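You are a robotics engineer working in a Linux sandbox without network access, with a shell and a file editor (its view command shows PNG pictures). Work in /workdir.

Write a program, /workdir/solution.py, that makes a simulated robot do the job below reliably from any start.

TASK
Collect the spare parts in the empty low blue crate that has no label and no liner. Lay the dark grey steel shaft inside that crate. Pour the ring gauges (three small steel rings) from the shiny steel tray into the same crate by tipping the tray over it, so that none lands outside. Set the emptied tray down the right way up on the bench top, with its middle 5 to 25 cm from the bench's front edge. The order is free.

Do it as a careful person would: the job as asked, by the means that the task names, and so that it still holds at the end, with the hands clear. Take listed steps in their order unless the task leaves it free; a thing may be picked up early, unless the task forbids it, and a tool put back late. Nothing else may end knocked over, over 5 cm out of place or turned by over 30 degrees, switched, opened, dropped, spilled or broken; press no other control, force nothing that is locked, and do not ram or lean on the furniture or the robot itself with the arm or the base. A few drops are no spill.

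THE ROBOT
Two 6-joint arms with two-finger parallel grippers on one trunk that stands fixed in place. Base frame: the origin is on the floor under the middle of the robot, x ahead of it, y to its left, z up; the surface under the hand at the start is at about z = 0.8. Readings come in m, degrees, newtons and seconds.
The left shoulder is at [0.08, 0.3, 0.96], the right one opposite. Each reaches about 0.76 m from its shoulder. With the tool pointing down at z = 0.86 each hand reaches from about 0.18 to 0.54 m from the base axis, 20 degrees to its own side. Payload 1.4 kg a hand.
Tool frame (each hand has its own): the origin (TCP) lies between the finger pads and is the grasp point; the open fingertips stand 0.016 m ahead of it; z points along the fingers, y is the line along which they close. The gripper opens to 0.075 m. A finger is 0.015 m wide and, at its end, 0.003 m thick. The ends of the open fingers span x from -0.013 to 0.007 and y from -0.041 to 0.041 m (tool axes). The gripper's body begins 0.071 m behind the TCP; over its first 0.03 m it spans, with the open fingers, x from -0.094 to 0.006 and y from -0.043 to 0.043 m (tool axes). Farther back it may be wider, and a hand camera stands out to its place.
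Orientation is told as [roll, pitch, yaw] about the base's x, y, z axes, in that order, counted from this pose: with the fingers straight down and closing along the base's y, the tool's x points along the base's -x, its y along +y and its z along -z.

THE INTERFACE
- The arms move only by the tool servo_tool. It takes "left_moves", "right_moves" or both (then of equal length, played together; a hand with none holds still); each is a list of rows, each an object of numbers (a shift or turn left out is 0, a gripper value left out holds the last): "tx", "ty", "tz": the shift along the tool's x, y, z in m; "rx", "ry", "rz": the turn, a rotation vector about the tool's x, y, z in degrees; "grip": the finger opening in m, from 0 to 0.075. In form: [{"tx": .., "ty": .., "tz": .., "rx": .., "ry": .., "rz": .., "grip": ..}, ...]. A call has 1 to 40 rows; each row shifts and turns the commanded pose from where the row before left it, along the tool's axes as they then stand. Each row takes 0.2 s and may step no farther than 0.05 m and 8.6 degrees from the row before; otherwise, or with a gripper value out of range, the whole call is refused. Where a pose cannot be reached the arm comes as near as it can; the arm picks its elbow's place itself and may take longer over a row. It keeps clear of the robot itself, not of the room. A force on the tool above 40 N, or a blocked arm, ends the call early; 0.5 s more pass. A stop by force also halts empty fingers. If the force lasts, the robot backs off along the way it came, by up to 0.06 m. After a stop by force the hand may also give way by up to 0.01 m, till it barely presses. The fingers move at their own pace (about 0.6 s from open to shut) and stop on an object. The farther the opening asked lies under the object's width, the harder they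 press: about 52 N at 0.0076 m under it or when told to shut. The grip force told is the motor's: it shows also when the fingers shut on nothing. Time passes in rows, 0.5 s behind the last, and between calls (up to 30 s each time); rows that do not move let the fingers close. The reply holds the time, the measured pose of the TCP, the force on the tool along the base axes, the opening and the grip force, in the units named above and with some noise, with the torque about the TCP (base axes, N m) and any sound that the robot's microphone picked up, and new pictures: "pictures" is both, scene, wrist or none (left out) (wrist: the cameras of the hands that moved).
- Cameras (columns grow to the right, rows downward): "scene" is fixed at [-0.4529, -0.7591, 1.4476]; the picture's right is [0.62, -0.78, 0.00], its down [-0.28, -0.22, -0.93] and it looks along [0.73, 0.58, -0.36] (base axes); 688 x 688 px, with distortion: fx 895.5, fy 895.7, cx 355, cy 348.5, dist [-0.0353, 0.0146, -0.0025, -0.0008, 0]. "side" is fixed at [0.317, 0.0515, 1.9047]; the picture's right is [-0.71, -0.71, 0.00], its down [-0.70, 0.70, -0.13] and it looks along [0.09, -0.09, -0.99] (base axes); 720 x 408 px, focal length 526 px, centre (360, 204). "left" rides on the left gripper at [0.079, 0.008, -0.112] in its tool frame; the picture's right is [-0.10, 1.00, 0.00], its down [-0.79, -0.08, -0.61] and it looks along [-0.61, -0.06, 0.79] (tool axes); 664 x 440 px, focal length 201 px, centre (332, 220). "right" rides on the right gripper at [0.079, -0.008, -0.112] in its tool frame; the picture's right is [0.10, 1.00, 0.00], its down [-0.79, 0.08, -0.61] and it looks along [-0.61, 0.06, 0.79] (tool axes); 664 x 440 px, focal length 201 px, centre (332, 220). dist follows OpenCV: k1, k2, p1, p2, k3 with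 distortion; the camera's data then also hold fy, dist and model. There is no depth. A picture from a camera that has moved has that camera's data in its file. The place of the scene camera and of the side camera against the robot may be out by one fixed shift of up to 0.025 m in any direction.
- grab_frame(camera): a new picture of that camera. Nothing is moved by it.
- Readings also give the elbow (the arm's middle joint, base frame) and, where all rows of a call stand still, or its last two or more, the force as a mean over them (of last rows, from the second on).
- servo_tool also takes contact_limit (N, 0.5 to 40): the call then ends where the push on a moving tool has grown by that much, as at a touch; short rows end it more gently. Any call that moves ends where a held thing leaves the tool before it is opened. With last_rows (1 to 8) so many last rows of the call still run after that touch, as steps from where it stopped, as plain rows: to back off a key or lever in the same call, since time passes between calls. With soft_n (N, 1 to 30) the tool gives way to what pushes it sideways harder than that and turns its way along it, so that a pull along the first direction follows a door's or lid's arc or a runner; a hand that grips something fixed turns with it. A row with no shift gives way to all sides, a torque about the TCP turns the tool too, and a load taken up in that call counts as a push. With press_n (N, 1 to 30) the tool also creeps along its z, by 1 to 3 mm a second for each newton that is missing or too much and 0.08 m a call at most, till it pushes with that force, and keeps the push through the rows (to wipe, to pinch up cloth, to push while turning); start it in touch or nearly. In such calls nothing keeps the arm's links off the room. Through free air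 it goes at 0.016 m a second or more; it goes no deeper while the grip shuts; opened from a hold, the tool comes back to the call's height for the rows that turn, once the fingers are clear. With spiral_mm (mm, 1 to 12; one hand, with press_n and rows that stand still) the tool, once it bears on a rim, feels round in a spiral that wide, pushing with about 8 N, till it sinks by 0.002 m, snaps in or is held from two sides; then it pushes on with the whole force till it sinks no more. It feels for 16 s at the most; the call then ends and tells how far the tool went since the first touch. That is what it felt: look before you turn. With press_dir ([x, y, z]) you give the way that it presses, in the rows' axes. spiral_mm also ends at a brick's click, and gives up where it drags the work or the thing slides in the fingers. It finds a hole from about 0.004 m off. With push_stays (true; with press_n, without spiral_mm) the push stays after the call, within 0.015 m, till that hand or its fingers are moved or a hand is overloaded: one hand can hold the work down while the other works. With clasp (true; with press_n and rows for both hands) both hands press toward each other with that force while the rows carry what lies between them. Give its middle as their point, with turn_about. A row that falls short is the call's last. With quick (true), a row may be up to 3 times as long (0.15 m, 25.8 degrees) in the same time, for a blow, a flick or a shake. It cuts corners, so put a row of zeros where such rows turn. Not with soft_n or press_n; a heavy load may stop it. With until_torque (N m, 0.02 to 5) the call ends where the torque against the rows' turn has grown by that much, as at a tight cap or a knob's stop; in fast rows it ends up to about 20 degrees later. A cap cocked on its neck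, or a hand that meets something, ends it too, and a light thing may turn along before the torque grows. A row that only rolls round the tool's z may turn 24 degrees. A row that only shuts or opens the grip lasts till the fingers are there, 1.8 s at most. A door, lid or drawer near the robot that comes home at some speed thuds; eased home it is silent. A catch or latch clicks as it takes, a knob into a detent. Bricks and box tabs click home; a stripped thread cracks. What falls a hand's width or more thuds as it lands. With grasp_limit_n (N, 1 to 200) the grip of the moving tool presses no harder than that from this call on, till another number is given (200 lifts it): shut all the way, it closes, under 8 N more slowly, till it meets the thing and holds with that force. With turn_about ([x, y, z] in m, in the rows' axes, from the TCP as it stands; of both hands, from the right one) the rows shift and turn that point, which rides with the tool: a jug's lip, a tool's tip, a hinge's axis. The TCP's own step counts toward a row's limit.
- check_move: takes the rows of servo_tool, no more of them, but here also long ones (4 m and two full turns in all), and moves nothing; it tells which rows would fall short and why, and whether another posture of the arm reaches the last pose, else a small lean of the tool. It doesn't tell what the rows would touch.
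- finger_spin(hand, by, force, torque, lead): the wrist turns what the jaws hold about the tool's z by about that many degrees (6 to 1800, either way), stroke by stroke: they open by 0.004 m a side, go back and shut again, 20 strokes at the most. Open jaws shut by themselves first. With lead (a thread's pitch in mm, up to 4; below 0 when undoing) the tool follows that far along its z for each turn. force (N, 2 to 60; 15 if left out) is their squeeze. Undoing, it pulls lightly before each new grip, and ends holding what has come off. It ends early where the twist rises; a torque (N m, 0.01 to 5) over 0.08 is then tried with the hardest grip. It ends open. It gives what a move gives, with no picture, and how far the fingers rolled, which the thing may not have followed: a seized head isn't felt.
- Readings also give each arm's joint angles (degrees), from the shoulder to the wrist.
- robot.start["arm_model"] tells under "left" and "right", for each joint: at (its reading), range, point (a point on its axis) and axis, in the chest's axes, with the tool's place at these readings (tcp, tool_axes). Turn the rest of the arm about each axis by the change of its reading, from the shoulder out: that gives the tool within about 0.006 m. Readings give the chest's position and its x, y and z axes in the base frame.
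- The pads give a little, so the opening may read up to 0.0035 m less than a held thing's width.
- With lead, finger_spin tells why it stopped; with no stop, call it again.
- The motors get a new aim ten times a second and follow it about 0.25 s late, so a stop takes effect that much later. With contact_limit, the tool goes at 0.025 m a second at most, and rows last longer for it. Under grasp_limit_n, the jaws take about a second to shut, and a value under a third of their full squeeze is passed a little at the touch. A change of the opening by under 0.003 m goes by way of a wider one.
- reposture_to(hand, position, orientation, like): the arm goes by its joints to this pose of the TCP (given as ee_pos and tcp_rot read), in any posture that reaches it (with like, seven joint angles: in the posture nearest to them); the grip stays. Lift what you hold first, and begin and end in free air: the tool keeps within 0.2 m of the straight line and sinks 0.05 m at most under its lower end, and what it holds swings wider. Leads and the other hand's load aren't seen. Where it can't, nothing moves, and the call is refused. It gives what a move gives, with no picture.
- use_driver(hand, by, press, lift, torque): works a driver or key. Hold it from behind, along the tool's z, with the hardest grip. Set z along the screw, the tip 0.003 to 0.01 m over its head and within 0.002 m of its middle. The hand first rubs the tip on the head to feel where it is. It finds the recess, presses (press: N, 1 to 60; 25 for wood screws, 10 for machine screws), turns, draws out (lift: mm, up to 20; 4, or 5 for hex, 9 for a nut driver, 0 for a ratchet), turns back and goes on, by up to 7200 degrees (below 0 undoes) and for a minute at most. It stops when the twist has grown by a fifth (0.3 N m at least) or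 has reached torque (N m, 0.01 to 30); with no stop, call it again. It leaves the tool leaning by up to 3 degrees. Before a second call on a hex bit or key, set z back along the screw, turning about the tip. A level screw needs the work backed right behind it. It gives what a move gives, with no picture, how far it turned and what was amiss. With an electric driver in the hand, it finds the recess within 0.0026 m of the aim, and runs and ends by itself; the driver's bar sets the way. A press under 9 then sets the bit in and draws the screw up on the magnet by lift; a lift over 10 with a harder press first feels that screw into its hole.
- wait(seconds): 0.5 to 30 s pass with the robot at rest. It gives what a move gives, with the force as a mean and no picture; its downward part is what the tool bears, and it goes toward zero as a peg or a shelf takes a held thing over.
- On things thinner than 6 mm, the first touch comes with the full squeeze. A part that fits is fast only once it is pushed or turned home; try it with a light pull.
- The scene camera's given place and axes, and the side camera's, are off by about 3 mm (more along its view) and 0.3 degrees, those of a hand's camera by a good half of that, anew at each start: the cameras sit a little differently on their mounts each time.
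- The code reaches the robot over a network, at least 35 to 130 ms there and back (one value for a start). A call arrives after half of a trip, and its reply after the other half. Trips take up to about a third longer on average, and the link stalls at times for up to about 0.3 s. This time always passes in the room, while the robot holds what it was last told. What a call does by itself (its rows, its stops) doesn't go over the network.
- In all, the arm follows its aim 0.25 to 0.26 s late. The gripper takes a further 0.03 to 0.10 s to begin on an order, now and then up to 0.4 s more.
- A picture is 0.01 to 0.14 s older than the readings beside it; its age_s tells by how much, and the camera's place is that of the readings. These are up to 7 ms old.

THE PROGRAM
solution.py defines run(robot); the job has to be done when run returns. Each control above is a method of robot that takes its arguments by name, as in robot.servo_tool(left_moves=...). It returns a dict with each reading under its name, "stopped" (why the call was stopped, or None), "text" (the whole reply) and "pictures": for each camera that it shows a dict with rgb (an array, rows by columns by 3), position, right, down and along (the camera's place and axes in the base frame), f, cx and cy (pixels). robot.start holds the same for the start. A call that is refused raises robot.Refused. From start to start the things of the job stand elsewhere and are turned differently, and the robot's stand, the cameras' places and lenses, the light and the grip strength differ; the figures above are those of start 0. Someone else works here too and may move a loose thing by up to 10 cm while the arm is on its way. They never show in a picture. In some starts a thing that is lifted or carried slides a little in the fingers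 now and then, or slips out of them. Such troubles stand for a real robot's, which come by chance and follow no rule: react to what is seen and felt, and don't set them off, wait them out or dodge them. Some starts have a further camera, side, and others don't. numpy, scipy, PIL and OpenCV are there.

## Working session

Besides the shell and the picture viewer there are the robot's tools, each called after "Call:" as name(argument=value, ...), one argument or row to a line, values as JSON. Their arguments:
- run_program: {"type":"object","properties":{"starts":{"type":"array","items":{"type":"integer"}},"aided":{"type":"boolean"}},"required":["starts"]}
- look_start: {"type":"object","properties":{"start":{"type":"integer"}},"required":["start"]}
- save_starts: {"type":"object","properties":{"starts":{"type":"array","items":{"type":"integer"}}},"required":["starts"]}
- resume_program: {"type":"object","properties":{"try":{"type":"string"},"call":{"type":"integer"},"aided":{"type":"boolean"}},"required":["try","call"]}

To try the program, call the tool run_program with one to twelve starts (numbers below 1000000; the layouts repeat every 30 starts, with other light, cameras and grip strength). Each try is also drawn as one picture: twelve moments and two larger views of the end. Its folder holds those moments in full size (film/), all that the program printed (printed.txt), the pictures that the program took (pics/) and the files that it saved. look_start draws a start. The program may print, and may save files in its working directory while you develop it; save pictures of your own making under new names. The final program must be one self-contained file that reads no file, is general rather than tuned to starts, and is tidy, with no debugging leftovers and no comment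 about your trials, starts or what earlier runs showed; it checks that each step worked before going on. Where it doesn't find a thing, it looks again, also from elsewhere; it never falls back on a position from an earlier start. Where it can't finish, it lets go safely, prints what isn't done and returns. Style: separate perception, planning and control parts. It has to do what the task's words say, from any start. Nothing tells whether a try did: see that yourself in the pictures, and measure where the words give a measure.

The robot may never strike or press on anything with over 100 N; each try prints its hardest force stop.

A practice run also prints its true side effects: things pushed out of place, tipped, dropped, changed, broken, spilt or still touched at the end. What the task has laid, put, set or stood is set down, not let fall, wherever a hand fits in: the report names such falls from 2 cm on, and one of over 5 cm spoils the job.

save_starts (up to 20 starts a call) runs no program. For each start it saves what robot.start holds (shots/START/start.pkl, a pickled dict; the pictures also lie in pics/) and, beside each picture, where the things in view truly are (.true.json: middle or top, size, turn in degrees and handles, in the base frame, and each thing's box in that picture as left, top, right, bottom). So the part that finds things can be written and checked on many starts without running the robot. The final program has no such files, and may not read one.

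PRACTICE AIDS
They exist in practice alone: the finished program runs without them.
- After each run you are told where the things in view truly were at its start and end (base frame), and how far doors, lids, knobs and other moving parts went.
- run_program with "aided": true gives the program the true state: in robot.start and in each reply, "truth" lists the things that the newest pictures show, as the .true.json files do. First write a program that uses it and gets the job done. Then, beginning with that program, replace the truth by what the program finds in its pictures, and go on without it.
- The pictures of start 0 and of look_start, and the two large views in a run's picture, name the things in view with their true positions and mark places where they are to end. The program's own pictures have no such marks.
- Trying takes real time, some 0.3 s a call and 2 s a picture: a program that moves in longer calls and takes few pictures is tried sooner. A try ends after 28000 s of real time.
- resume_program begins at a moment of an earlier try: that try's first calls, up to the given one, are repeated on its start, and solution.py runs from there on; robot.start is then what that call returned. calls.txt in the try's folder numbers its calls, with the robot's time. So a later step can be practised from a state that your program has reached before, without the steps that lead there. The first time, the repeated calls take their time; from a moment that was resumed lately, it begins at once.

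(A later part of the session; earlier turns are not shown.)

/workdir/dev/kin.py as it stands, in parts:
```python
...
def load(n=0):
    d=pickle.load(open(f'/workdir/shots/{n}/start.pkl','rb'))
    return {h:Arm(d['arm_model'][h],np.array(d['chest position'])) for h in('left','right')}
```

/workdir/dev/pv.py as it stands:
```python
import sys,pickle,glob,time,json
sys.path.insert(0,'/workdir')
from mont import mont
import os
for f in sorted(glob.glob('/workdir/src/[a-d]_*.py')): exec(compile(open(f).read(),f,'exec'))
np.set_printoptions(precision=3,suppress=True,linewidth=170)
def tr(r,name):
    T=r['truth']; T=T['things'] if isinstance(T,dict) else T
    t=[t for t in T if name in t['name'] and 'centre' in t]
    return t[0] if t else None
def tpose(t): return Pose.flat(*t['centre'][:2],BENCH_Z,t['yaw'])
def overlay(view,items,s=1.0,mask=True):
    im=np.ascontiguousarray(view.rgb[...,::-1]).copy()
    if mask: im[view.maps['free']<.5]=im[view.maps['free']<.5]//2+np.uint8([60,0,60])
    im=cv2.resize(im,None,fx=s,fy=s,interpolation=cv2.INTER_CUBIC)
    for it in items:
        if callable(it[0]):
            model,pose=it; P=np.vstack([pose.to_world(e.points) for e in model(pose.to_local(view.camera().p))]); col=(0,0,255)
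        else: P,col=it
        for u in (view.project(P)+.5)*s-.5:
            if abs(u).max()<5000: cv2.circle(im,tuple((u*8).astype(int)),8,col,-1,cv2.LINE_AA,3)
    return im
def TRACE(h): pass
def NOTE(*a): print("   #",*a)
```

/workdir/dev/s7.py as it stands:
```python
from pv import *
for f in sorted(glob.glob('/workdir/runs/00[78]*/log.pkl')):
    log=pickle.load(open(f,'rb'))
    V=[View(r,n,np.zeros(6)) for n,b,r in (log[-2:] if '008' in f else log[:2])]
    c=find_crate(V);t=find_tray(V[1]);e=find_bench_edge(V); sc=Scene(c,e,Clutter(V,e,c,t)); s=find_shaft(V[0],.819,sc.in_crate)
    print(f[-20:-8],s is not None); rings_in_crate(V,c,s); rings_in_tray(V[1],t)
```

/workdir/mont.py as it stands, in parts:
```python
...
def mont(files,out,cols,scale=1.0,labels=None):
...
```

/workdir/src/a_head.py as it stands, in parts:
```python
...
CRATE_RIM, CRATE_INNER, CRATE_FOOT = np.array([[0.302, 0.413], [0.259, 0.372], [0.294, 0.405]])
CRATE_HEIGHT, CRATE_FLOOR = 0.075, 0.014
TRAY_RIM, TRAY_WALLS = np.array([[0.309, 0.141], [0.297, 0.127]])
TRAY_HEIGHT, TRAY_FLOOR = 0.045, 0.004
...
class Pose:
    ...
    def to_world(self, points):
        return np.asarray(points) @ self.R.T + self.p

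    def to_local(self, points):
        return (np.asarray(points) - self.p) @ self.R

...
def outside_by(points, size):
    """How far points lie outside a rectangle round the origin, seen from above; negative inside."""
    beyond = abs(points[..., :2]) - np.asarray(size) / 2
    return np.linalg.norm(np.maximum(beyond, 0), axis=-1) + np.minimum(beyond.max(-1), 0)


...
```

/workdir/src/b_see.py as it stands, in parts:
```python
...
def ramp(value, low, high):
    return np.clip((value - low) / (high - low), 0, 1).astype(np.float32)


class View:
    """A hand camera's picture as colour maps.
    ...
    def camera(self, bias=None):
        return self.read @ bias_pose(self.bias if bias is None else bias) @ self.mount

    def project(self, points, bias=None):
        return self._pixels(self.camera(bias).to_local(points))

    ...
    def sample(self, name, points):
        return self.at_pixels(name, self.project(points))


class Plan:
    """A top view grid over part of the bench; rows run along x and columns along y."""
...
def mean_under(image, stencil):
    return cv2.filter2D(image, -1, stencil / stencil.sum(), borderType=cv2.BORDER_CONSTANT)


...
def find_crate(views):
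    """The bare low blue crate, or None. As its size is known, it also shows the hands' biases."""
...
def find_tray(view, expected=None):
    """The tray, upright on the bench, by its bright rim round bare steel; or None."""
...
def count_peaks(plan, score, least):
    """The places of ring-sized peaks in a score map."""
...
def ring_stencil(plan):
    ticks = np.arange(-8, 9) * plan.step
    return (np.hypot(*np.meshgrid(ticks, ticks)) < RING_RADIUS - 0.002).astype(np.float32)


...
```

```bash
cd /workdir/dev; python3 s7.py; cat ../mont.py; cat ../runs/008_start60/trace.txt | head -120
```

```text
/007_start60 False
   # crate rings [([-0.113, 0.03], 0.27), ([0.041, 0.136], 0.27), ([-0.118, 0.146], 0.21), ([-0.075, 0.164], 0.19), ([0.041, 0.11], 0.13), ([-0.126, -0.04], 0.09)]
   # tray rings [([-0.098, 0.003], 0.31), ([-0.054, -0.001], 0.18), ([-0.008, -0.001], 0.16), ([0.118, -0.049], 0.15), ([0.092, -0.049], 0.08)]
/007_start62 False
   # crate rings [([-0.103, 0.132], 0.38), ([0.041, 0.134], 0.34), ([-0.101, 0.018], 0.3), ([0.031, 0.11], 0.18), ([-0.071, 0.158], 0.18), ([-0.043, 0.112], 0.17)]
   # tray rings [([-0.098, 0.005], 0.24), ([-0.062, 0.003], 0.22), ([-0.016, -0.001], 0.16), ([0.11, -0.049], 0.12), ([0.084, -0.047], 0.07)]
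/007_start66 False
   # crate rings [([0.041, 0.12], 0.52), ([-0.115, 0.142], 0.49), ([-0.111, -0.024], 0.4), ([-0.071, 0.026], 0.37), ([-0.113, 0.028], 0.37), ([-0.109, 0.002], 0.35)]
   # tray rings [([-0.098, 0.001], 0.33), ([-0.054, -0.001], 0.19), ([-0.008, -0.001], 0.18), ([0.112, -0.049], 0.12), ([0.086, -0.049], 0.07)]
/007_start69 False
   # crate rings [([0.041, 0.122], 0.3), ([-0.103, -0.168], 0.2), ([-0.103, 0.144], 0.19), ([-0.122, 0.122], 0.17), ([-0.124, 0.008], 0.16), ([-0.107, -0.024], 0.14)]
   # tray rings [([-0.098, 0.007], 0.43), ([-0.054, 0.007], 0.33), ([-0.008, 0.005], 0.25), ([0.114, -0.047], 0.19), ([-0.122, -0.039], 0.11)]
/007_start71 False
   # crate rings [([-0.105, 0.132], 0.57), ([0.039, 0.12], 0.52), ([-0.101, 0.106], 0.39), ([-0.101, 0.036], 0.38), ([-0.107, 0.158], 0.38), ([-0.101, 0.062], 0.37)]
   # tray rings [([-0.096, 0.005], 0.25), ([-0.016, -0.001], 0.19), ([-0.058, -0.001], 0.12), ([0.114, -0.047], 0.1), ([0.01, 0.005], 0.06)]
/007_start74 False
   # crate rings [([-0.115, 0.126], 0.23), ([0.041, 0.122], 0.21), ([-0.115, 0.006], 0.2), ([0.123, 0.144], 0.15), ([-0.126, -0.046], 0.1), ([0.043, 0.148], 0.09)]
   # tray rings [([-0.096, 0.007], 0.43), ([-0.054, 0.007], 0.21), ([-0.014, 0.001], 0.19), ([0.112, -0.047], 0.14), ([0.012, -0.001], 0.09)]
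/007_start77 False
   # crate rings [([-0.118, 0.124], 0.4), ([0.041, 0.122], 0.3), ([-0.122, -0.044], 0.22), ([-0.122, 0.014], 0.2), ([-0.122, -0.018], 0.19), ([-0.122, -0.07], 0.17)]
   # tray rings [([-0.096, 0.005], 0.52), ([-0.052, 0.005], 0.3), ([-0.006, 0.001], 0.25), ([-0.076, -0.011], 0.12), ([-0.118, -0.043], 0.09)]
/007_start78 False
   # crate rings [([0.041, 0.12], 0.41), ([-0.105, -0.03], 0.26), ([-0.103, -0.096], 0.24), ([-0.073, 0.158], 0.23), ([-0.103, -0.142], 0.22), ([-0.103, -0.056], 0.22)]
   # tray rings [([-0.054, -0.001], 0.16), ([-0.096, 0.001], 0.15), ([-0.006, -0.003], 0.13), ([-0.03, 0.009], 0.06), ([-0.124, -0.043], 0.05)]
/008_start60 True
   # crate rings [([-0.057, 0.01], 1.0), ([0.067, 0.04], 0.99), ([-0.031, -0.034], 0.99), ([-0.041, -0.01], 0.27), ([-0.113, 0.04], 0.26), ([0.051, 0.02], 0.25)]
   # tray rings [([0.126, 0.033], 0.12), ([0.126, 0.007], 0.11), ([0.128, -0.031], 0.1), ([0.116, 0.057], 0.03), ([0.02, 0.047], 0.02)]
/008_start62 True
   # crate rings [([-0.025, 0.076], 1.0), ([0.003, 0.058], 1.0), ([0.093, -0.174], 0.74), ([-0.021, 0.048], 0.48), ([-0.103, 0.12], 0.37), ([0.041, 0.132], 0.33)]
   # tray rings [([0.118, 0.025], 0.1), ([0.118, -0.019], 0.09), ([0.128, 0.049], 0.05), ([0.028, 0.045], 0.04), ([0.132, 0.003], 0.04)]
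/008_start74 True
   # crate rings [([-0.081, 0.012], 1.0), ([-0.055, -0.044], 1.0), ([-0.055, -0.012], 1.0), ([-0.055, 0.014], 0.44), ([-0.035, -0.028], 0.43), ([-0.107, 0.014], 0.35)]
   # tray rings [([0.126, -0.031], 0.12), ([0.126, -0.001], 0.12), ([0.124, 0.035], 0.1), ([-0.11, -0.039], 0.03), ([0.144, 0.051], 0.02)]
import sys,cv2,numpy as np
def mont(files,out,cols,scale=1.0,labels=None):
    ims=[]
    for i,f in enumerate(files):
        im=cv2.imread(f) if isinstance(f,str) else f.copy()
        im=cv2.resize(im,None,fx=scale,fy=scale,interpolation=cv2.INTER_AREA)
        lab=labels[i] if labels else (f if isinstance(f,str) else str(i))
        cv2.putText(im,lab[-32:],(3,14),0,0.45,(0,255,255),1)
        ims.append(im)
    h=max(i.shape[0] for i in ims);w=max(i.shape[1] for i in ims)
    rows=(len(ims)+cols-1)//cols
    M=np.zeros((rows*h,cols*w,3),np.uint8)
    for k,i in enumerate(ims):
        M[k//cols*h:k//cols*h+i.shape[0],k%cols*w:k%cols*w+i.shape[1]]=i
    cv2.imwrite(out,M)
if __name__=='__main__':
    mont(sys.argv[4:],sys.argv[1],int(sys.argv[2]),float(sys.argv[3]))
t=1.0 l p=[0.376 0.301 0.953] z=[-0.01 -0.01 -1.  ] lag=[-1  0 -3] F=[-0.7, -0.5, -1.9] op=0.0746 q=[0, 20, 87, 73, 90, 0]  
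t=2.5 l p=[0.318 0.211 1.05 ] z=[ 0.27 -0.   -0.96] lag=[-2  1 -3] F=[0.0, 1.2, -3.0] op=0.0001 q=[19, -3, 90, 77, 95, 18]  
t=3.5 r p=[ 0.375 -0.297  0.951] z=[-0.01  0.01 -1.  ] lag=[-3  1 -3] F=[-0.2, -0.3, -2.9] op=0.0751 q=[0, 20, 88, 73, 90, 0]  
t=5.5 r p=[ 0.322 -0.209  1.048] z=[ 0.27  0.   -0.96] lag=[ 0  1 -6] F=[-0.1, -0.9, -3.0] op=0.0 q=[19, -2, 90, 77, 95, 18]  
t=6.2 l p=[0.318 0.211 1.05 ] z=[ 0.27 -0.   -0.96] lag=[-2  1 -3] F=[0.7, 0.8, -1.7] op=0.0001 q=[19, -3, 90, 77, 95, 18]  
t=7.1 r p=[ 0.322 -0.209  1.048] z=[ 0.27  0.   -0.96] lag=[ 0  1 -6] F=[0.2, -1.1, -2.1] op=0.0 q=[19, -2, 90, 77, 95, 18]  
# survey [(array([0.471, 0.05 , 0.8  ]), np.float64(-0.5)), (array([ 0.464, -0.271,  0.8  ]), np.float64(-0.1)), (array([0.448, 0.325, 0.805]), np.float64(-1.6))] [ 1.197  1.292 -1.091  0.    -0.001  0.   ] [0.995 0.916 0.644 0.    0.001 0.001]
t=15.0 l p=[0.447 0.325 0.892] z=[ 0.02  0.01 -1.  ] lag=[-1  1  4] F=[0.5, -0.8, 0.4] op=0.0359 q=[-3, 35, 78, 64, 92, -5]  
t=15.8 l p=[0.447 0.325 0.892] z=[ 0.02  0.01 -1.  ] lag=[-1  0  3] F=[-3.1, 0.4, 0.1] op=0.0359 q=[-2, 35, 78, 64, 92, -5]  
# shaft [0.449 0.325 0.805] -0.6936805760155039
t=18.7 l p=[0.448 0.324 0.843] z=[ 0.01  0.01 -1.  ] lag=[2 0 6] F=[-0.2, -0.3, 1.4] op=0.0359 q=[-3, 39, 84, 56, 91, -5]  
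t=20.1 l p=[0.447 0.324 0.817] z=[ 0. -0. -1.] lag=[ 3 -1 10] F=[-2.0, -1.2, 5.1] op=0.0359 q=[-3, 41, 86, 51, 91, -5]  
t=21.5 l p=[0.447 0.326 0.817] z=[ 0.    0.01 -1.  ] lag=[ 3  1 10] F=[-2.2, -0.5, 4.4] op=0.0091 q=[-3, 41, 86, 51, 92, -5]  
# grasp [0.446 0.325 0.816]
t=22.7 l p=[0.438 0.325 0.829] z=[-0.04 -0.   -1.  ] lag=[ -6   0 -11] F=[0.2, 0.2, -4.1] op=0.0091 q=[-3, 41, 84, 56, 91, -5]  
t=24.3 l p=[0.446 0.325 0.913] z=[-0.   -0.01 -1.  ] lag=[ -2   0 -10] F=[0.1, 0.0, -3.9] op=0.0091 q=[-3, 36, 73, 70, 91, -6]  
t=25.7 l p=[0.442 0.272 0.925] z=[ 0.01 -0.01 -1.  ] lag=[ 1  2 -8] F=[8.8, 0.1, -0.4] op=0.0091 q=[6, 33, 74, 71, 90, -14]  
t=27.1 l p=[0.432 0.215 0.925] z=[ 0.   -0.01 -1.  ] lag=[ 1  1 -7] F=[9.6, -2.0, 0.2] op=0.0091 q=[15, 33, 75, 71, 90, -23]  
t=28.3 l p=[0.423 0.162 0.931] z=[ 0.01 -0.01 -1.  ] lag=[-1  1  0] F=[-0.7, 0.8, -1.8] op=0.0091 q=[24, 33, 73, 72, 90, -32]  
t=29.7 l p=[0.419 0.108 0.925] z=[-0. -0. -1.] lag=[0 1 0] F=[-1.6, 1.5, -1.1] op=0.0091 q=[32, 37, 68, 73, 90, -42]  
t=30.9 l p=[0.411 0.054 0.915] z=[-0.  0. -1.] lag=[0 2 1] F=[-9.2, 8.4, -5.2] op=0.0091 q=[40, 42, 62, 74, 90, -53]  
t=31.6 l p=[0.411 0.053 0.915] z=[-0.  0. -1.] lag=[1 2 1] F=[-4.3, 4.2, -2.7] op=0.0091 q=[40, 42, 62, 74, 90, -53]  
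t=33.3 l p=[0.413 0.051 0.852] z=[ 0.   -0.01 -1.  ] lag=[2 0 3] F=[-0.5, 1.9, 1.0] op=0.0091 q=[40, 44, 72, 62, 91, -52]  
t=35.1 l p=[0.411 0.051 0.832] z=[ 0.01 -0.   -1.  ] lag=[ 3 -2 16] F=[4.0, -3.4, 6.7] op=0.0091 q=[40, 45, 76, 57, 91, -52]  
# place [0.411 0.053 0.83 ]
t=37.0 l p=[0.411 0.052 0.832] z=[ 0.01 -0.01 -1.  ] lag=[ 3 -2 17] F=[-2.0, 2.0, 0.3] op=0.0299 q=[40, 45, 75, 58, 91, -52]  
t=38.8 l p=[0.409 0.054 0.903] z=[-0.02  0.02 -1.  ] lag=[  0   1 -10] F=[-1.3, 1.9, -2.5] op=0.0299 q=[40, 44, 62, 75, 91, -52]  
t=42.0 l p=[0.321 0.208 1.057] z=[ 0.3  -0.01 -0.95] lag=[ 3 -2  1] F=[4.9, -2.9, 3.8] op=0.0 q=[20, -3, 89, 78, 97, 18]  
t=42.8 r p=[ 0.321 -0.211  1.056] z=[ 0.29 -0.   -0.96] lag=[1 0 0] F=[3.8, 3.1, 4.0] op=0.0 q=[19, -3, 90, 77, 95, 18]  
t=43.6 l p=[0.321 0.209 1.057] z=[ 0.3  -0.01 -0.95] lag=[ 3 -2  1] F=[2.5, -1.9, 2.0] op=0.0 q=[20, -3, 89, 78, 97, 18]  
t=44.4 r p=[ 0.321 -0.211  1.056] z=[ 0.29 -0.01 -0.96] lag=[1 0 0] F=[2.2, 1.2, 1.6] op=0.0 q=[19, -3, 90, 77, 95, 18]  
# survey [(array([0.471, 0.049, 0.8  ]), np.float64(-0.7)), (array([ 0.464, -0.271,  0.8  ]), np.float64(-0.2)), (array([0.411, 0.055, 0.819]), np.float64(-91.1))] [ 1.364  1.356 -0.544 -0.001 -0.002  0.   ] [0.907 0.942 0.638 0.    0.001 0.001]
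t=52.2 r p=[ 0.412 -0.332  0.887] z=[-0.26 -0.01 -0.97] lag=[-1  1  1] F=[-6.8, 1.6, -0.9] op=0.0401 q=[-4, 45, 68, 82, 91, -5]  
t=53.0 r p=[ 0.412 -0.332  0.887] z=[-0.26 -0.01 -0.97] lag=[-1  1  1] F=[-5.1, 0.6, -1.0] op=0.0401 q=[-4, 45, 68, 82, 91, -5]  
# tray [ 0.465 -0.271  0.8  ] -0.10951064871580334
t=54.5 r p=[ 0.433 -0.334  0.846] z=[-0.28 -0.   -0.96] lag=[-2  2  3] F=[-8.9, 1.5, 0.1] op=0.0401 q=[-5, 55, 60, 81, 90, -5]  
t=55.7 r p=[ 0.439 -0.336  0.828] z=[-0.27  0.   -0.96] lag=[2 1 5] F=[-0.3, 0.6, 2.3] op=0.0401 q=[-5, 56, 60, 78, 90, -5]  
t=56.5 r p=[ 0.434 -0.336  0.821] z=[-0.28  0.   -0.96] lag=[2 0 2] F=[8.5, -1.0, 1.4] op=0.0401 q=[-5, 56, 63, 77, 90, -5]  
t=57.3 r p=[ 0.433 -0.335  0.821] z=[-0.28  0.   -0.96] lag=[ 1  0 -2] F=[2.0, -0.9, -0.1] op=0.0401 q=[-5, 56, 63, 77, 90, -5]  
t=58.1 r p=[ 0.433 -0.334  0.823] z=[-0.28  0.   -0.96] lag=[-1  0 -4] F=[2.9, -0.1, -0.5] op=0.0401 q=[-5, 56, 63, 77, 90, -4]  
t=59.5 r p=[ 0.432 -0.333  0.823] z=[-0.29  0.01 -0.96] lag=[-1  1 -4] F=[4.6, -0.9, -0.2] op=0.003 q=[-5, 56, 63, 77, 90, -5]  
# grasp [ 0.434 -0.335  0.825] [-0.036  0.064  0.016] [-0.276  0.    -0.961]
t=62.1 r p=[ 0.435 -0.338  0.838] z=[-0.28 -0.02 -0.96] lag=[  0  -3 -23] F=[0.7, 0.6, -8.1] op=0.003 q=[-5, 56, 60, 80, 91, -4]  
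t=63.5 r p=[ 0.434 -0.337  0.882] z=[-0.2  -0.01 -0.98] lag=[  4  -5 -18] F=[4.8, -0.6, -5.8] op=0.003 q=[-5, 47, 63, 80, 91, -5]  
t=64.9 r p=[ 0.425 -0.335  0.921] z=[-0.12 -0.   -0.99] lag=[  3  -5 -16] F=[3.3, 0.8, -4.8] op=0.003 q=[-5, 39, 68, 80, 90, -5]  
t=66.3 r p=[ 0.418 -0.334  0.959] z=[ 0.  0. -1.] lag=[  1  -5 -15] F=[8.1, -1.0, -3.2] op=0.003 q=[-6, 29, 72, 78, 89, -6]  
t=67.1 r p=[ 0.418 -0.334  0.959] z=[-0.  0. -1.] lag=[  1  -5 -15] F=[3.7, -0.4, -4.7] op=0.003 q=[-6, 30, 72, 78, 89, -6]  
# crate not confirmed
t=68.9 r p=[ 0.425 -0.281  0.962] z=[ 0.03  0.01 -1.  ] lag=[ -3  -7 -19] F=[-0.1, -0.4, -7.7] op=0.003 q=[3, 29, 71, 77, 89, -4]  
t=70.3 r p=[ 0.444 -0.222  0.982] z=[ 0.1   0.02 -0.99] lag=[  0  -6 -10] F=[-7.4, -2.0, -7.0] op=0.003 q=[11, 32, 63, 79, 89, -1]  
t=71.5 r p=[ 0.453 -0.168  0.979] z=[ 0.12  0.03 -0.99] lag=[  0  -6 -11] F=[-8.4, -2.9, -8.3] op=0.003 q=[18, 38, 54, 81, 89, 1]  
t=72.7 r p=[ 0.457 -0.114  0.985] z=[ 0.14  0.06 -0.99] lag=[  0  -4 -12] F=[-12.1, -6.0, -11.2] op=0.003 q=[25, 44, 42, 85, 90, 1]  
t=74.2 r p=[ 0.452 -0.074  0.983] z=[ 0.17  0.09 -0.98] lag=[  0  -6 -13] F=[3.9, 3.0, -1.8] op=0.003 q=[30, 45, 40, 83, 90, 1]  
t=76.0 r p=[ 0.442 -0.035  0.894] z=[ 0.01  0.03 -1.  ] lag=[ -4 -10   4] F=[-9.8, -7.9, -0.6] op=0.0029 q=[34, 64, 27, 88, 88, -1]  
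t=78.0 r p=[0.496 0.004 0.96 ] z=[ 0.36  0.24 -0.9 ] lag=[ -3  -9 -29] F=[10.2, 7.0, -1.7] op=0.003 q=[35, 50, 38, 65, 90, -1]  
# tilt 41 lip [-0.098 -0.056  0.092]
t=79.6 r p=[0.541 0.036 0.981] z=[ 0.54  0.37 -0.75] lag=[ -9 -12 -47] F=[-4.0, -3.2, -7.6] op=0.003 q=[35, 47, 46, 46, 89, -1]  
# tilt 57 lip [-0.036 -0.012  0.087]
t=81.1 r p=[0.578 0.061 1.004] z=[ 0.67  0.47 -0.57] lag=[ -8 -10 -56] F=[14.2, 10.3, -1.6] op=0.003 q=[34, 45, 52, 27, 88, -1]  
# tilt 71 lip [0.021 0.029 0.093]
t=82.5 r p=[0.583 0.066 1.019] z=[ 0.75  0.53 -0.4 ] lag=[ -6  -7 -67] F=[6.9, 6.0, -2.5] op=0.003 q=[34, 38, 70, 5, 88, -1]  
# tilt 83 lip [0.045 0.048 0.098]
t=83.7 r p=[0.565 0.052 1.017] z=[ 0.8   0.56 -0.22] lag=[ -4  -5 -72] F=[8.6, 6.6, -4.5] op=0.003 q=[34, 30, 92, -20, 88, -1]  
# tilt 93 lip [0.046 0.047 0.091]
t=84.9 r p=[0.552 0.044 1.021] z=[ 0.82  0.57 -0.07] lag=[ -1  -1 -72] F=[6.6, 4.4, -3.9] op=0.003 q=[34, 27, 104, -37, 88, 0]  
# tilt 102 lip [0.048 0.051 0.094]
t=85.9 r p=[0.542 0.036 1.019] z=[0.82 0.57 0.03] lag=[  1   2 -71] F=[6.5, 4.6, -6.5] op=0.003 q=[34, 26, 112, -51, 88, 0]  
# tilt 108 lip [0.049 0.051 0.094]
t=87.1 r p=[0.53  0.028 1.029] z=[0.81 0.57 0.16] lag=[  2   4 -58] F=[0.5, 0.8, -6.0] op=0.003 q=[34, 27, 118, -65, 88, 0]  
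# tilt 115 lip [0.05  0.052 0.108]
t=88.0 r p=[0.52  0.02  1.036] z=[0.8  0.55 0.25] lag=[  4   5 -54] F=[1.6, 1.2, -2.0] op=0.003 q=[34, 27, 122, -74, 88, 0]  
# tilt 120 lip [0.049 0.05  0.118]
t=89.3 r p=[0.515 0.016 1.067] z=[0.78 0.54 0.31] lag=[ 10   8 -64] F=[2.7, 2.6, -3.4] op=0.003 q=[34, 24, 122, -75, 88, 0]  
# tilt 124 lip [0.051 0.05  0.153]
t=90.1 l p=[0.32  0.209 1.056] z=[ 0.27 -0.   -0.96] lag=[ 2 -1  0] F=[1.1, -0.2, 0.6] op=0.0 q=[20, -3, 89, 78, 97, 18]  heard: thud, thud, thud
t=91.1 r p=[0.518 0.019 1.063] z=[0.78 0.54 0.33] lag=[  2   3 -34] F=[-5.9, -4.4, -2.5] op=0.003 q=[34, 26, 122, -77, 88, 0]  
t=92.5 r p=[0.541 0.034 1.018] z=[0.82 0.57 0.03] lag=[ -5  -2 -37] F=[-4.7, -3.7, -0.1] op=0.003 q=[34, 26, 112, -51, 89, 0]  
t=93.7 r p=[0.57 0.05 1.02] z=[ 0.81  0.55 -0.21] lag=[ -6  -7 -38] F=[-8.8, -5.8, -4.3] op=0.003 q=[34, 30, 92, -21, 89, 0]  
t=95.0 r p=[0.583 0.063 1.012] z=[ 0.69  0.47 -0.55] lag=[ -8  -9 -29] F=[-12.8, -9.6, -7.2] op=0.003 q=[34, 45, 51, 26, 89, 0]  
t=96.7 r p=[0.501 0.007 0.993] z=[ 0.43  0.29 -0.86] lag=[ -6  -8 -16] F=[-11.3, -8.4, -8.3] op=0.003 q=[34, 46, 41, 62, 89, 0]  
# place [ 0.447 -0.388  0.8  ] -75.0
t=98.7 r p=[ 0.483 -0.043  0.98 ] z=[ 0.39  0.19 -0.9 ] lag=[ -7  -5 -22] F=[10.9, 6.4, 1.6] op=0.003 q=[30, 37, 57, 60, 91, 11]  
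t=99.9 r p=[ 0.465 -0.099  0.982] z=[ 0.36  0.12 -0.92] lag=[ -8  -5 -21] F=[9.0, 5.1, -0.2] op=0.003 q=[25, 28, 70, 59, 92, 21]  
t=101.1 r p=[ 0.448 -0.152  0.999] z=[ 0.3   0.06 -0.95] lag=[ -7  -4 -18] F=[8.3, 3.8, -1.4] op=0.003 q=[18, 23, 73, 66, 92, 30]  
t=102.3 r p=[ 0.43  -0.204  0.986] z=[ 0.24  0.01 -0.97] lag=[ -7  -2 -13] F=[9.6, 2.5, 0.4] op=0.003 q=[11, 18, 82, 65, 92, 38]  
t=103.5 r p=[ 0.411 -0.261  0.977] z=[ 0.17 -0.02 -0.99] lag=[ -7  -4 -12] F=[6.4, -0.1, -1.4] op=0.003 q=[2, 14, 89, 66, 92, 45]  
t=104.7 r p=[ 0.396 -0.309  0.974] z=[ 0.09 -0.03 -1.  ] lag=[ -5  -1 -11] F=[4.2, 0.1, -1.0] op=0.003 q=[-7, 14, 90, 70, 91, 52]  
t=105.9 r p=[ 0.375 -0.362  0.961] z=[ 0.01 -0.02 -1.  ] lag=[-6  0 -8] F=[3.7, -0.6, -1.0] op=0.003 q=[-18, 13, 94, 71, 91, 57]  
t=107.2 r p=[ 0.376 -0.37   0.923] z=[-0.03  0.09 -1.  ] lag=[-7  0 -4] F=[-2.3, 1.1, -3.0] op=0.003 q=[-21, 19, 96, 67, 86, 54]  
t=108.6 r p=[ 0.379 -0.375  0.878] z=[-0.04  0.19 -0.98] lag=[-6 -1 -4] F=[0.5, 0.9, -0.2] op=0.003 q=[-24, 26, 99, 61, 81, 50]  
t=109.8 r p=[ 0.378 -0.375  0.851] z=[-0.07  0.26 -0.96] lag=[-6  0  3] F=[-1.9, 3.0, 1.7] op=0.003 q=[-25, 31, 98, 59, 78, 48]  
t=110.6 r p=[ 0.378 -0.375  0.852] z=[-0.07  0.26 -0.96] lag=[-6  0  3] F=[-2.5, 3.5, 2.3] op=0.003 q=[-25, 31, 98, 59, 78, 48]  
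# crate not confirmed
t=112.5 r p=[ 0.377 -0.374  0.823] z=[-0.07  0.26 -0.96] lag=[-1  2  6] F=[-0.3, 0.0, 3.3] op=0.003 q=[-25, 34, 101, 54, 78, 48]  
# down [ 0.378 -0.375  0.825]
t=114.7 r p=[ 0.377 -0.373  0.824] z=[-0.08  0.26 -0.96] lag=[-2  2  7] F=[0.1, -0.2, 0.1] op=0.04 q=[-25, 34, 101, 54, 78, 48]  
t=116.1 r p=[ 0.376 -0.375  0.879] z=[-0.08  0.27 -0.96] lag=[-3  1 -6] F=[0.1, 1.3, -1.6] op=0.04 q=[-26, 29, 95, 65, 78, 48]  
t=116.9 l p=[0.317 0.212 1.048] z=[ 0.27  0.01 -0.96] lag=[ 0  0 -1] F=[3.0, -0.8, 3.4] op=0.0 q=[20, -4, 92, 77, 97, 19]  
t=120.4 r p=[ 0.319 -0.209  1.053] z=[ 0.28  0.01 -0.96] lag=[ 0  1 -3] F=[2.3, 0.8, 0.6] op=0.0002 q=[19, -3, 90, 77, 94, 18]  
t=121.2 l p=[0.317 0.212 1.048] z=[ 0.27  0.01 -0.96] lag=[ 0  0 -1] F=[2.8, -1.8, 2.6] op=0.0 q=[20, -4, 92, 77, 97, 19]  
t=122.0 r p=[ 0.319 -0.208  1.053] z=[ 0.28  0.01 -0.96] lag=[ 0  2 -3] F=[0.3, -0.4, -1.5] op=0.0002 q=[19, -3, 90, 77, 94, 18]  
# survey [(array([0.471, 0.05 , 0.8  ]), np.float64(-0.7)), (array([ 0.439, -0.388,  0.8  ]), np.float64(-75.2)), (array([0.386, 0.056, 0.819]), np.float64(-90.6))] [ 1.291  1.441 -0.578 -0.001 -0.002 -0.   ] [1.14  0.959 0.944 0.001 0.002 0.001]
```

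```bash
cd /workdir; ls runs/008_start60 runs/008_start60/film runs/008_start60/pics; cat runs/008_start60/printed.txt
```

```text
runs/008_start60:
calls.txt
film
film.png
log.pkl
pics
printed.txt
solution.py
trace.txt

runs/008_start60/film:
00_0s.png
01_15s.png
02_26s.png
03_37s.png
04_52s.png
05_64s.png
06_69s.png
07_80s.png
08_90s.png
09_102s.png
10_115s.png
11_122s.png

runs/008_start60/pics:
000_left.json
000_left.png
000_right.json
000_right.png
000_scene.json
000_scene.png
000_side.json
000_side.png
006_left.json
006_left.png
007_right.json
007_right.png
010_left.json
010_left.png
024_left.json
024_left.png
033_left.json
033_left.png
034_right.json
034_right.png
037_right.json
037_right.png
050_right.json
050_right.png
071_left.json
071_left.png
091_right.json
091_right.png
098_left.json
098_left.png
100_right.json
100_right.png
```

```bash
cd /workdir/dev; cat > s8.py <<'E'
from pv import *
ims=[];labs=[]
for f in sorted(glob.glob('/workdir/runs/00[78]*/log.pkl')):
    log=pickle.load(open(f,'rb'))
    V=[View(r,n,np.zeros(6)) for n,b,r in (log[-2:] if '008' in f else log[:2])]
    c=find_crate(V);t=find_tray(V[1]);v=V[1]
    plan = Plan(-TRAY_RIM / 2-.01, TRAY_RIM / 2+.01, 0.001)
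    points = t.to_world(np.dstack([plan.xy, np.full(plan.xy.shape[:2], TRAY_FLOOR + 0.006)]))
    px=v.project(points).astype(np.float32)
    im=cv2.remap(np.ascontiguousarray(v.rgb[...,::-1]),px,None,cv2.INTER_CUBIC)
    ims.append(im);labs.append(f[-20:-8])
mont(ims,'/workdir/v/a.png',6,1.5,labs)
E
python3 s8.py
```

```text
(no output)
```

View /workdir/v/a.png

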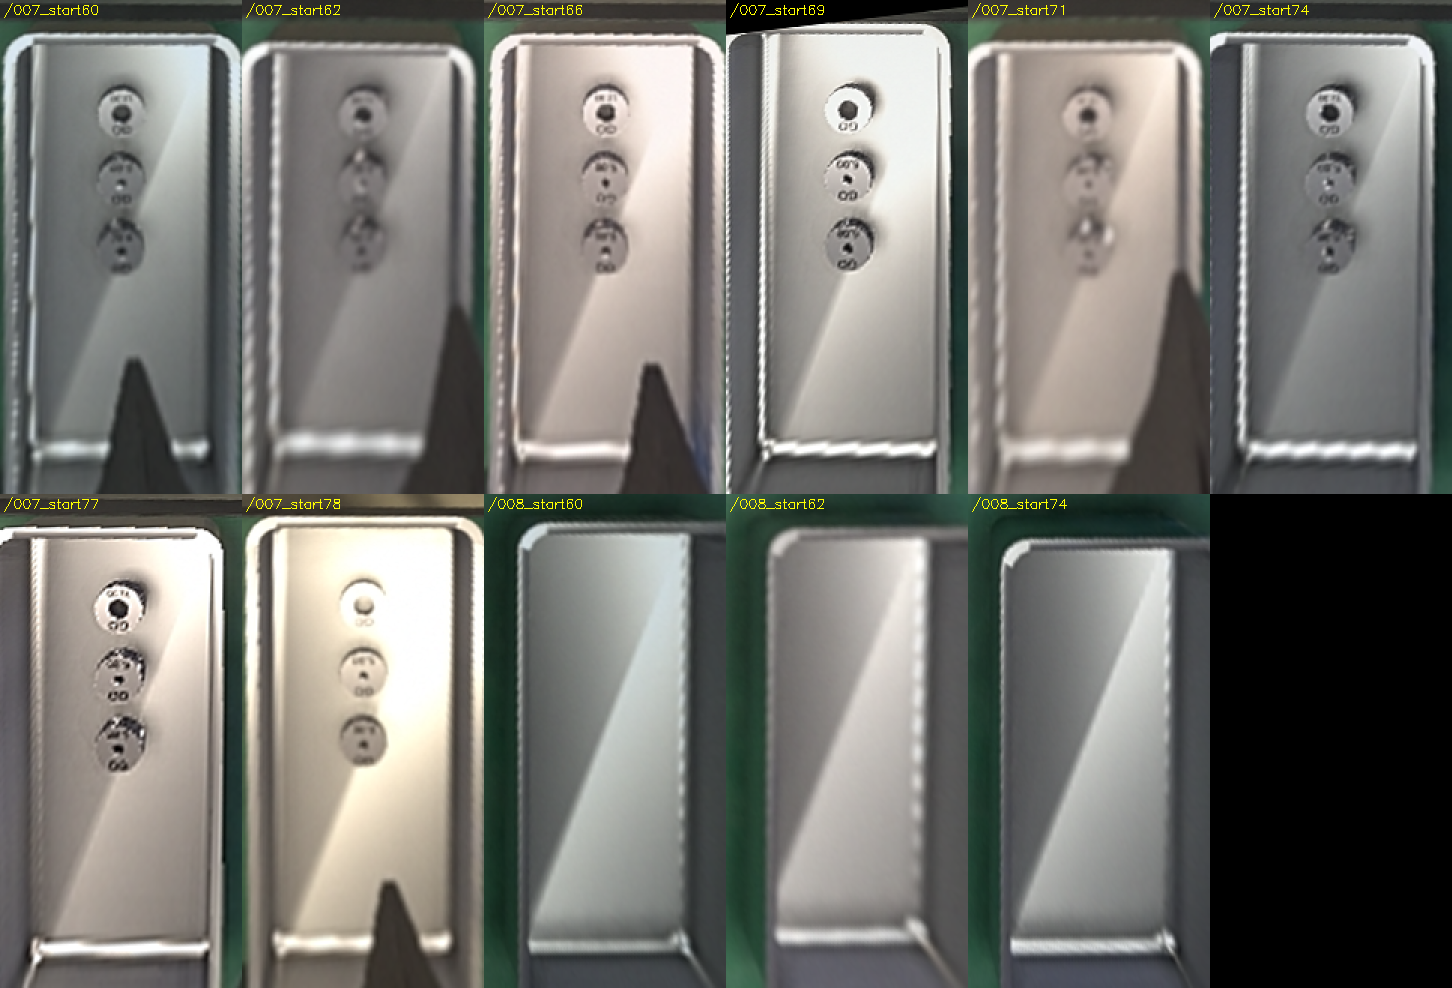

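```bash
cd /workdir/dev; cat > s9.py <<'E'
from pv import *
def peaks(plan,score,least,n=5):
    return [(p.round(3).tolist(), round(float(score[tuple(np.round((p - plan.xy[0, 0]) / plan.step).astype(int))]), 3)) for p in count_peaks(plan, score, least)][:n]
for f in sorted(glob.glob('/workdir/runs/00[78]*/log.pkl')):
    log=pickle.load(open(f,'rb'))
    V=[View(r,n,np.zeros(6)) for n,b,r in (log[-2:] if '008' in f else log[:2])]
    c=find_crate(V);tray=find_tray(V[1]);view=V[1]
    plan = Plan(-TRAY_WALLS / 2, TRAY_WALLS / 2, 0.002)
    points = tray.to_world(np.dstack([plan.xy, np.full(plan.xy.shape[:2], TRAY_FLOOR + 0.006)]))
    shade = view.sample("shade", points)
    dark = np.min([cv2.morphologyEx(shade, cv2.MORPH_BLACKHAT, np.ones(s, np.uint8)) for s in ((13,1),(1,13))],0)
    eye, local = tray.to_local(view.camera().p), tray.to_local(points)
    at_rim = local + (eye - local) * (TRAY_HEIGHT - local[..., 2:]) / (eye[2] - local[..., 2:])
    clear = (outside_by(local, TRAY_WALLS) < -0.008) & (outside_by(at_rim, TRAY_WALLS) < -0.005)
    score = mean_under(dark * clear * view.sample("free", points), ring_stencil(plan))
    print(f[-20:-8],peaks(plan,score,.005))
    plan = Plan(-CRATE_INNER / 2, CRATE_INNER / 2, 0.002)
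    points = c.to_world(np.dstack([plan.xy, np.full(plan.xy.shape[:2], CRATE_FLOOR + 0.008)]))
    for view in V:
        pale=view.sample('pale',points); bl=view.sample('blue',points)
        g=ramp(pale,.75,.95)*view.sample('free',points)
        print('     ',peaks(plan,mean_under(g,ring_stencil(plan)),.05), '|',[s for p,s in peaks(plan,mean_under((1-bl)*view.sample('free',points),ring_stencil(plan)),.05)])
E
python3 s9.py
```

```text
/007_start60 [([-0.096, 0.001], 0.199), ([-0.054, -0.001], 0.123), ([-0.008, -0.001], 0.107), ([0.018, 0.003], 0.029), ([-0.112, -0.019], 0.018)]
      [] | []
      [] | []
/007_start62 [([-0.096, 0.005], 0.152), ([-0.06, 0.001], 0.139), ([-0.016, -0.001], 0.095), ([-0.05, 0.025], 0.02), ([-0.112, -0.015], 0.02)]
      [([-0.107, 0.018], 0.086)] | []
      [] | []
/007_start66 [([-0.096, 0.001], 0.222), ([-0.054, -0.001], 0.143), ([-0.008, -0.001], 0.11), ([0.018, -0.003], 0.027), ([-0.112, -0.019], 0.018)]
      [([-0.115, 0.03], 0.096)] | [0.169]
      [([-0.115, 0.144], 0.195), ([0.039, 0.122], 0.096)] | [0.215, 0.053]
/007_start69 [([-0.096, 0.007], 0.375), ([-0.054, 0.007], 0.268), ([-0.008, 0.005], 0.211), ([-0.032, -0.007], 0.048), ([0.016, -0.005], 0.046)]
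      [] | []
      [] | []
/007_start71 [([-0.096, 0.003], 0.155), ([-0.06, -0.001], 0.101), ([-0.016, -0.003], 0.101), ([-0.096, 0.029], 0.018), ([-0.112, -0.017], 0.017)]
      [([-0.107, 0.012], 0.058)] | []
      [([-0.107, 0.134], 0.226), ([0.037, 0.122], 0.084)] | [0.22, 0.072, 0.059]
/007_start74 [([-0.096, 0.007], 0.302), ([-0.054, 0.005], 0.158), ([-0.008, 0.003], 0.146), ([-0.076, -0.009], 0.058), ([0.016, -0.007], 0.038)]
      [] | []
      [] | []
/007_start77 [([-0.094, 0.005], 0.384), ([-0.05, 0.005], 0.222), ([-0.004, 0.001], 0.197), ([-0.074, -0.011], 0.054), ([-0.028, -0.009], 0.053)]
      [] | []
      [([-0.13, -0.046], 0.102), ([-0.12, 0.124], 0.093), ([-0.12, -0.022], 0.074), ([-0.12, -0.07], 0.06)] | [0.138, 0.122, 0.087, 0.084, 0.064]
/007_start78 [([-0.096, 0.001], 0.14), ([-0.054, -0.001], 0.11), ([-0.004, -0.001], 0.104), ([-0.03, 0.009], 0.038), ([0.022, 0.001], 0.025)]
      [] | []
      [] | []
/008_start60 [([0.128, 0.043], 0.04), ([0.112, 0.063], 0.005), ([0.018, 0.049], 0.005)]
      [([-0.057, 0.01], 1.0), ([0.067, 0.04], 0.989), ([-0.031, -0.034], 0.978), ([-0.083, 0.01], 0.473), ([-0.089, -0.016], 0.358)] | [0.989, 0.866, 0.855, 0.327, 0.25]
      [([-0.059, 0.012], 1.0), ([-0.031, -0.034], 0.949), ([0.065, 0.036], 0.724), ([-0.085, 0.01], 0.537), ([-0.087, 0.036], 0.437)] | [0.981, 0.795, 0.401, 0.346, 0.339]
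/008_start62 [([0.128, 0.039], 0.021), ([0.13, 0.011], 0.009), ([0.148, 0.055], 0.006), ([0.11, 0.059], 0.005)]
      [([-0.025, 0.076], 1.0), ([0.003, 0.058], 1.0), ([-0.049, 0.086], 0.742), ([0.093, -0.172], 0.595), ([-0.051, 0.06], 0.437)] | [0.985, 0.971, 0.602, 0.302, 0.291]
      [([-0.041, 0.074], 1.0), ([-0.001, 0.056], 0.997), ([-0.015, 0.078], 0.659), ([-0.055, 0.052], 0.621), ([-0.061, 0.02], 0.555)] | [0.966, 0.61, 0.547, 0.375, 0.357]
/008_start74 [([0.128, 0.047], 0.03), ([0.13, 0.021], 0.01), ([-0.054, 0.049], 0.008), ([-0.086, 0.049], 0.007), ([0.13, -0.005], 0.006)]
      [([-0.081, 0.01], 1.0), ([-0.057, -0.01], 1.0), ([-0.055, -0.044], 1.0), ([-0.035, -0.028], 0.714), ([-0.031, -0.054], 0.624)] | [0.998, 0.998, 0.964, 0.327, 0.278]
      [([-0.081, 0.016], 1.0), ([-0.057, -0.006], 1.0), ([-0.055, -0.04], 0.907), ([-0.031, -0.004], 0.678), ([-0.029, -0.038], 0.618)] | [0.989, 0.981, 0.824, 0.436, 0.39]
```

```bash
cd /workdir/dev; cat > s8.py <<'E'
from pv import *
ims=[];labs=[]
for f in sorted(glob.glob('/workdir/runs/008*/log.pkl'))+['/workdir/runs/007_start71/log.pkl']:
    log=pickle.load(open(f,'rb'))
    V=[View(r,n,np.zeros(6)) for n,b,r in (log[-2:] if '008' in f else log[:2])]
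    c=find_crate(V)
    for v in V:
        plan = Plan(-CRATE_RIM / 2, CRATE_RIM / 2, 0.001)
        points = c.to_world(np.dstack([plan.xy, np.full(plan.xy.shape[:2], CRATE_FLOOR + 0.008)]))
        px=v.project(points).astype(np.float32)
        im=cv2.remap(np.ascontiguousarray(v.rgb[...,::-1]),px,None,cv2.INTER_CUBIC)
        ims.append(im);labs.append(f[-20:-8]+v.side)
mont(ims,'/workdir/v/a.png',4,1,labs)
E
python3 s8.py
```

```text
(no output)
```

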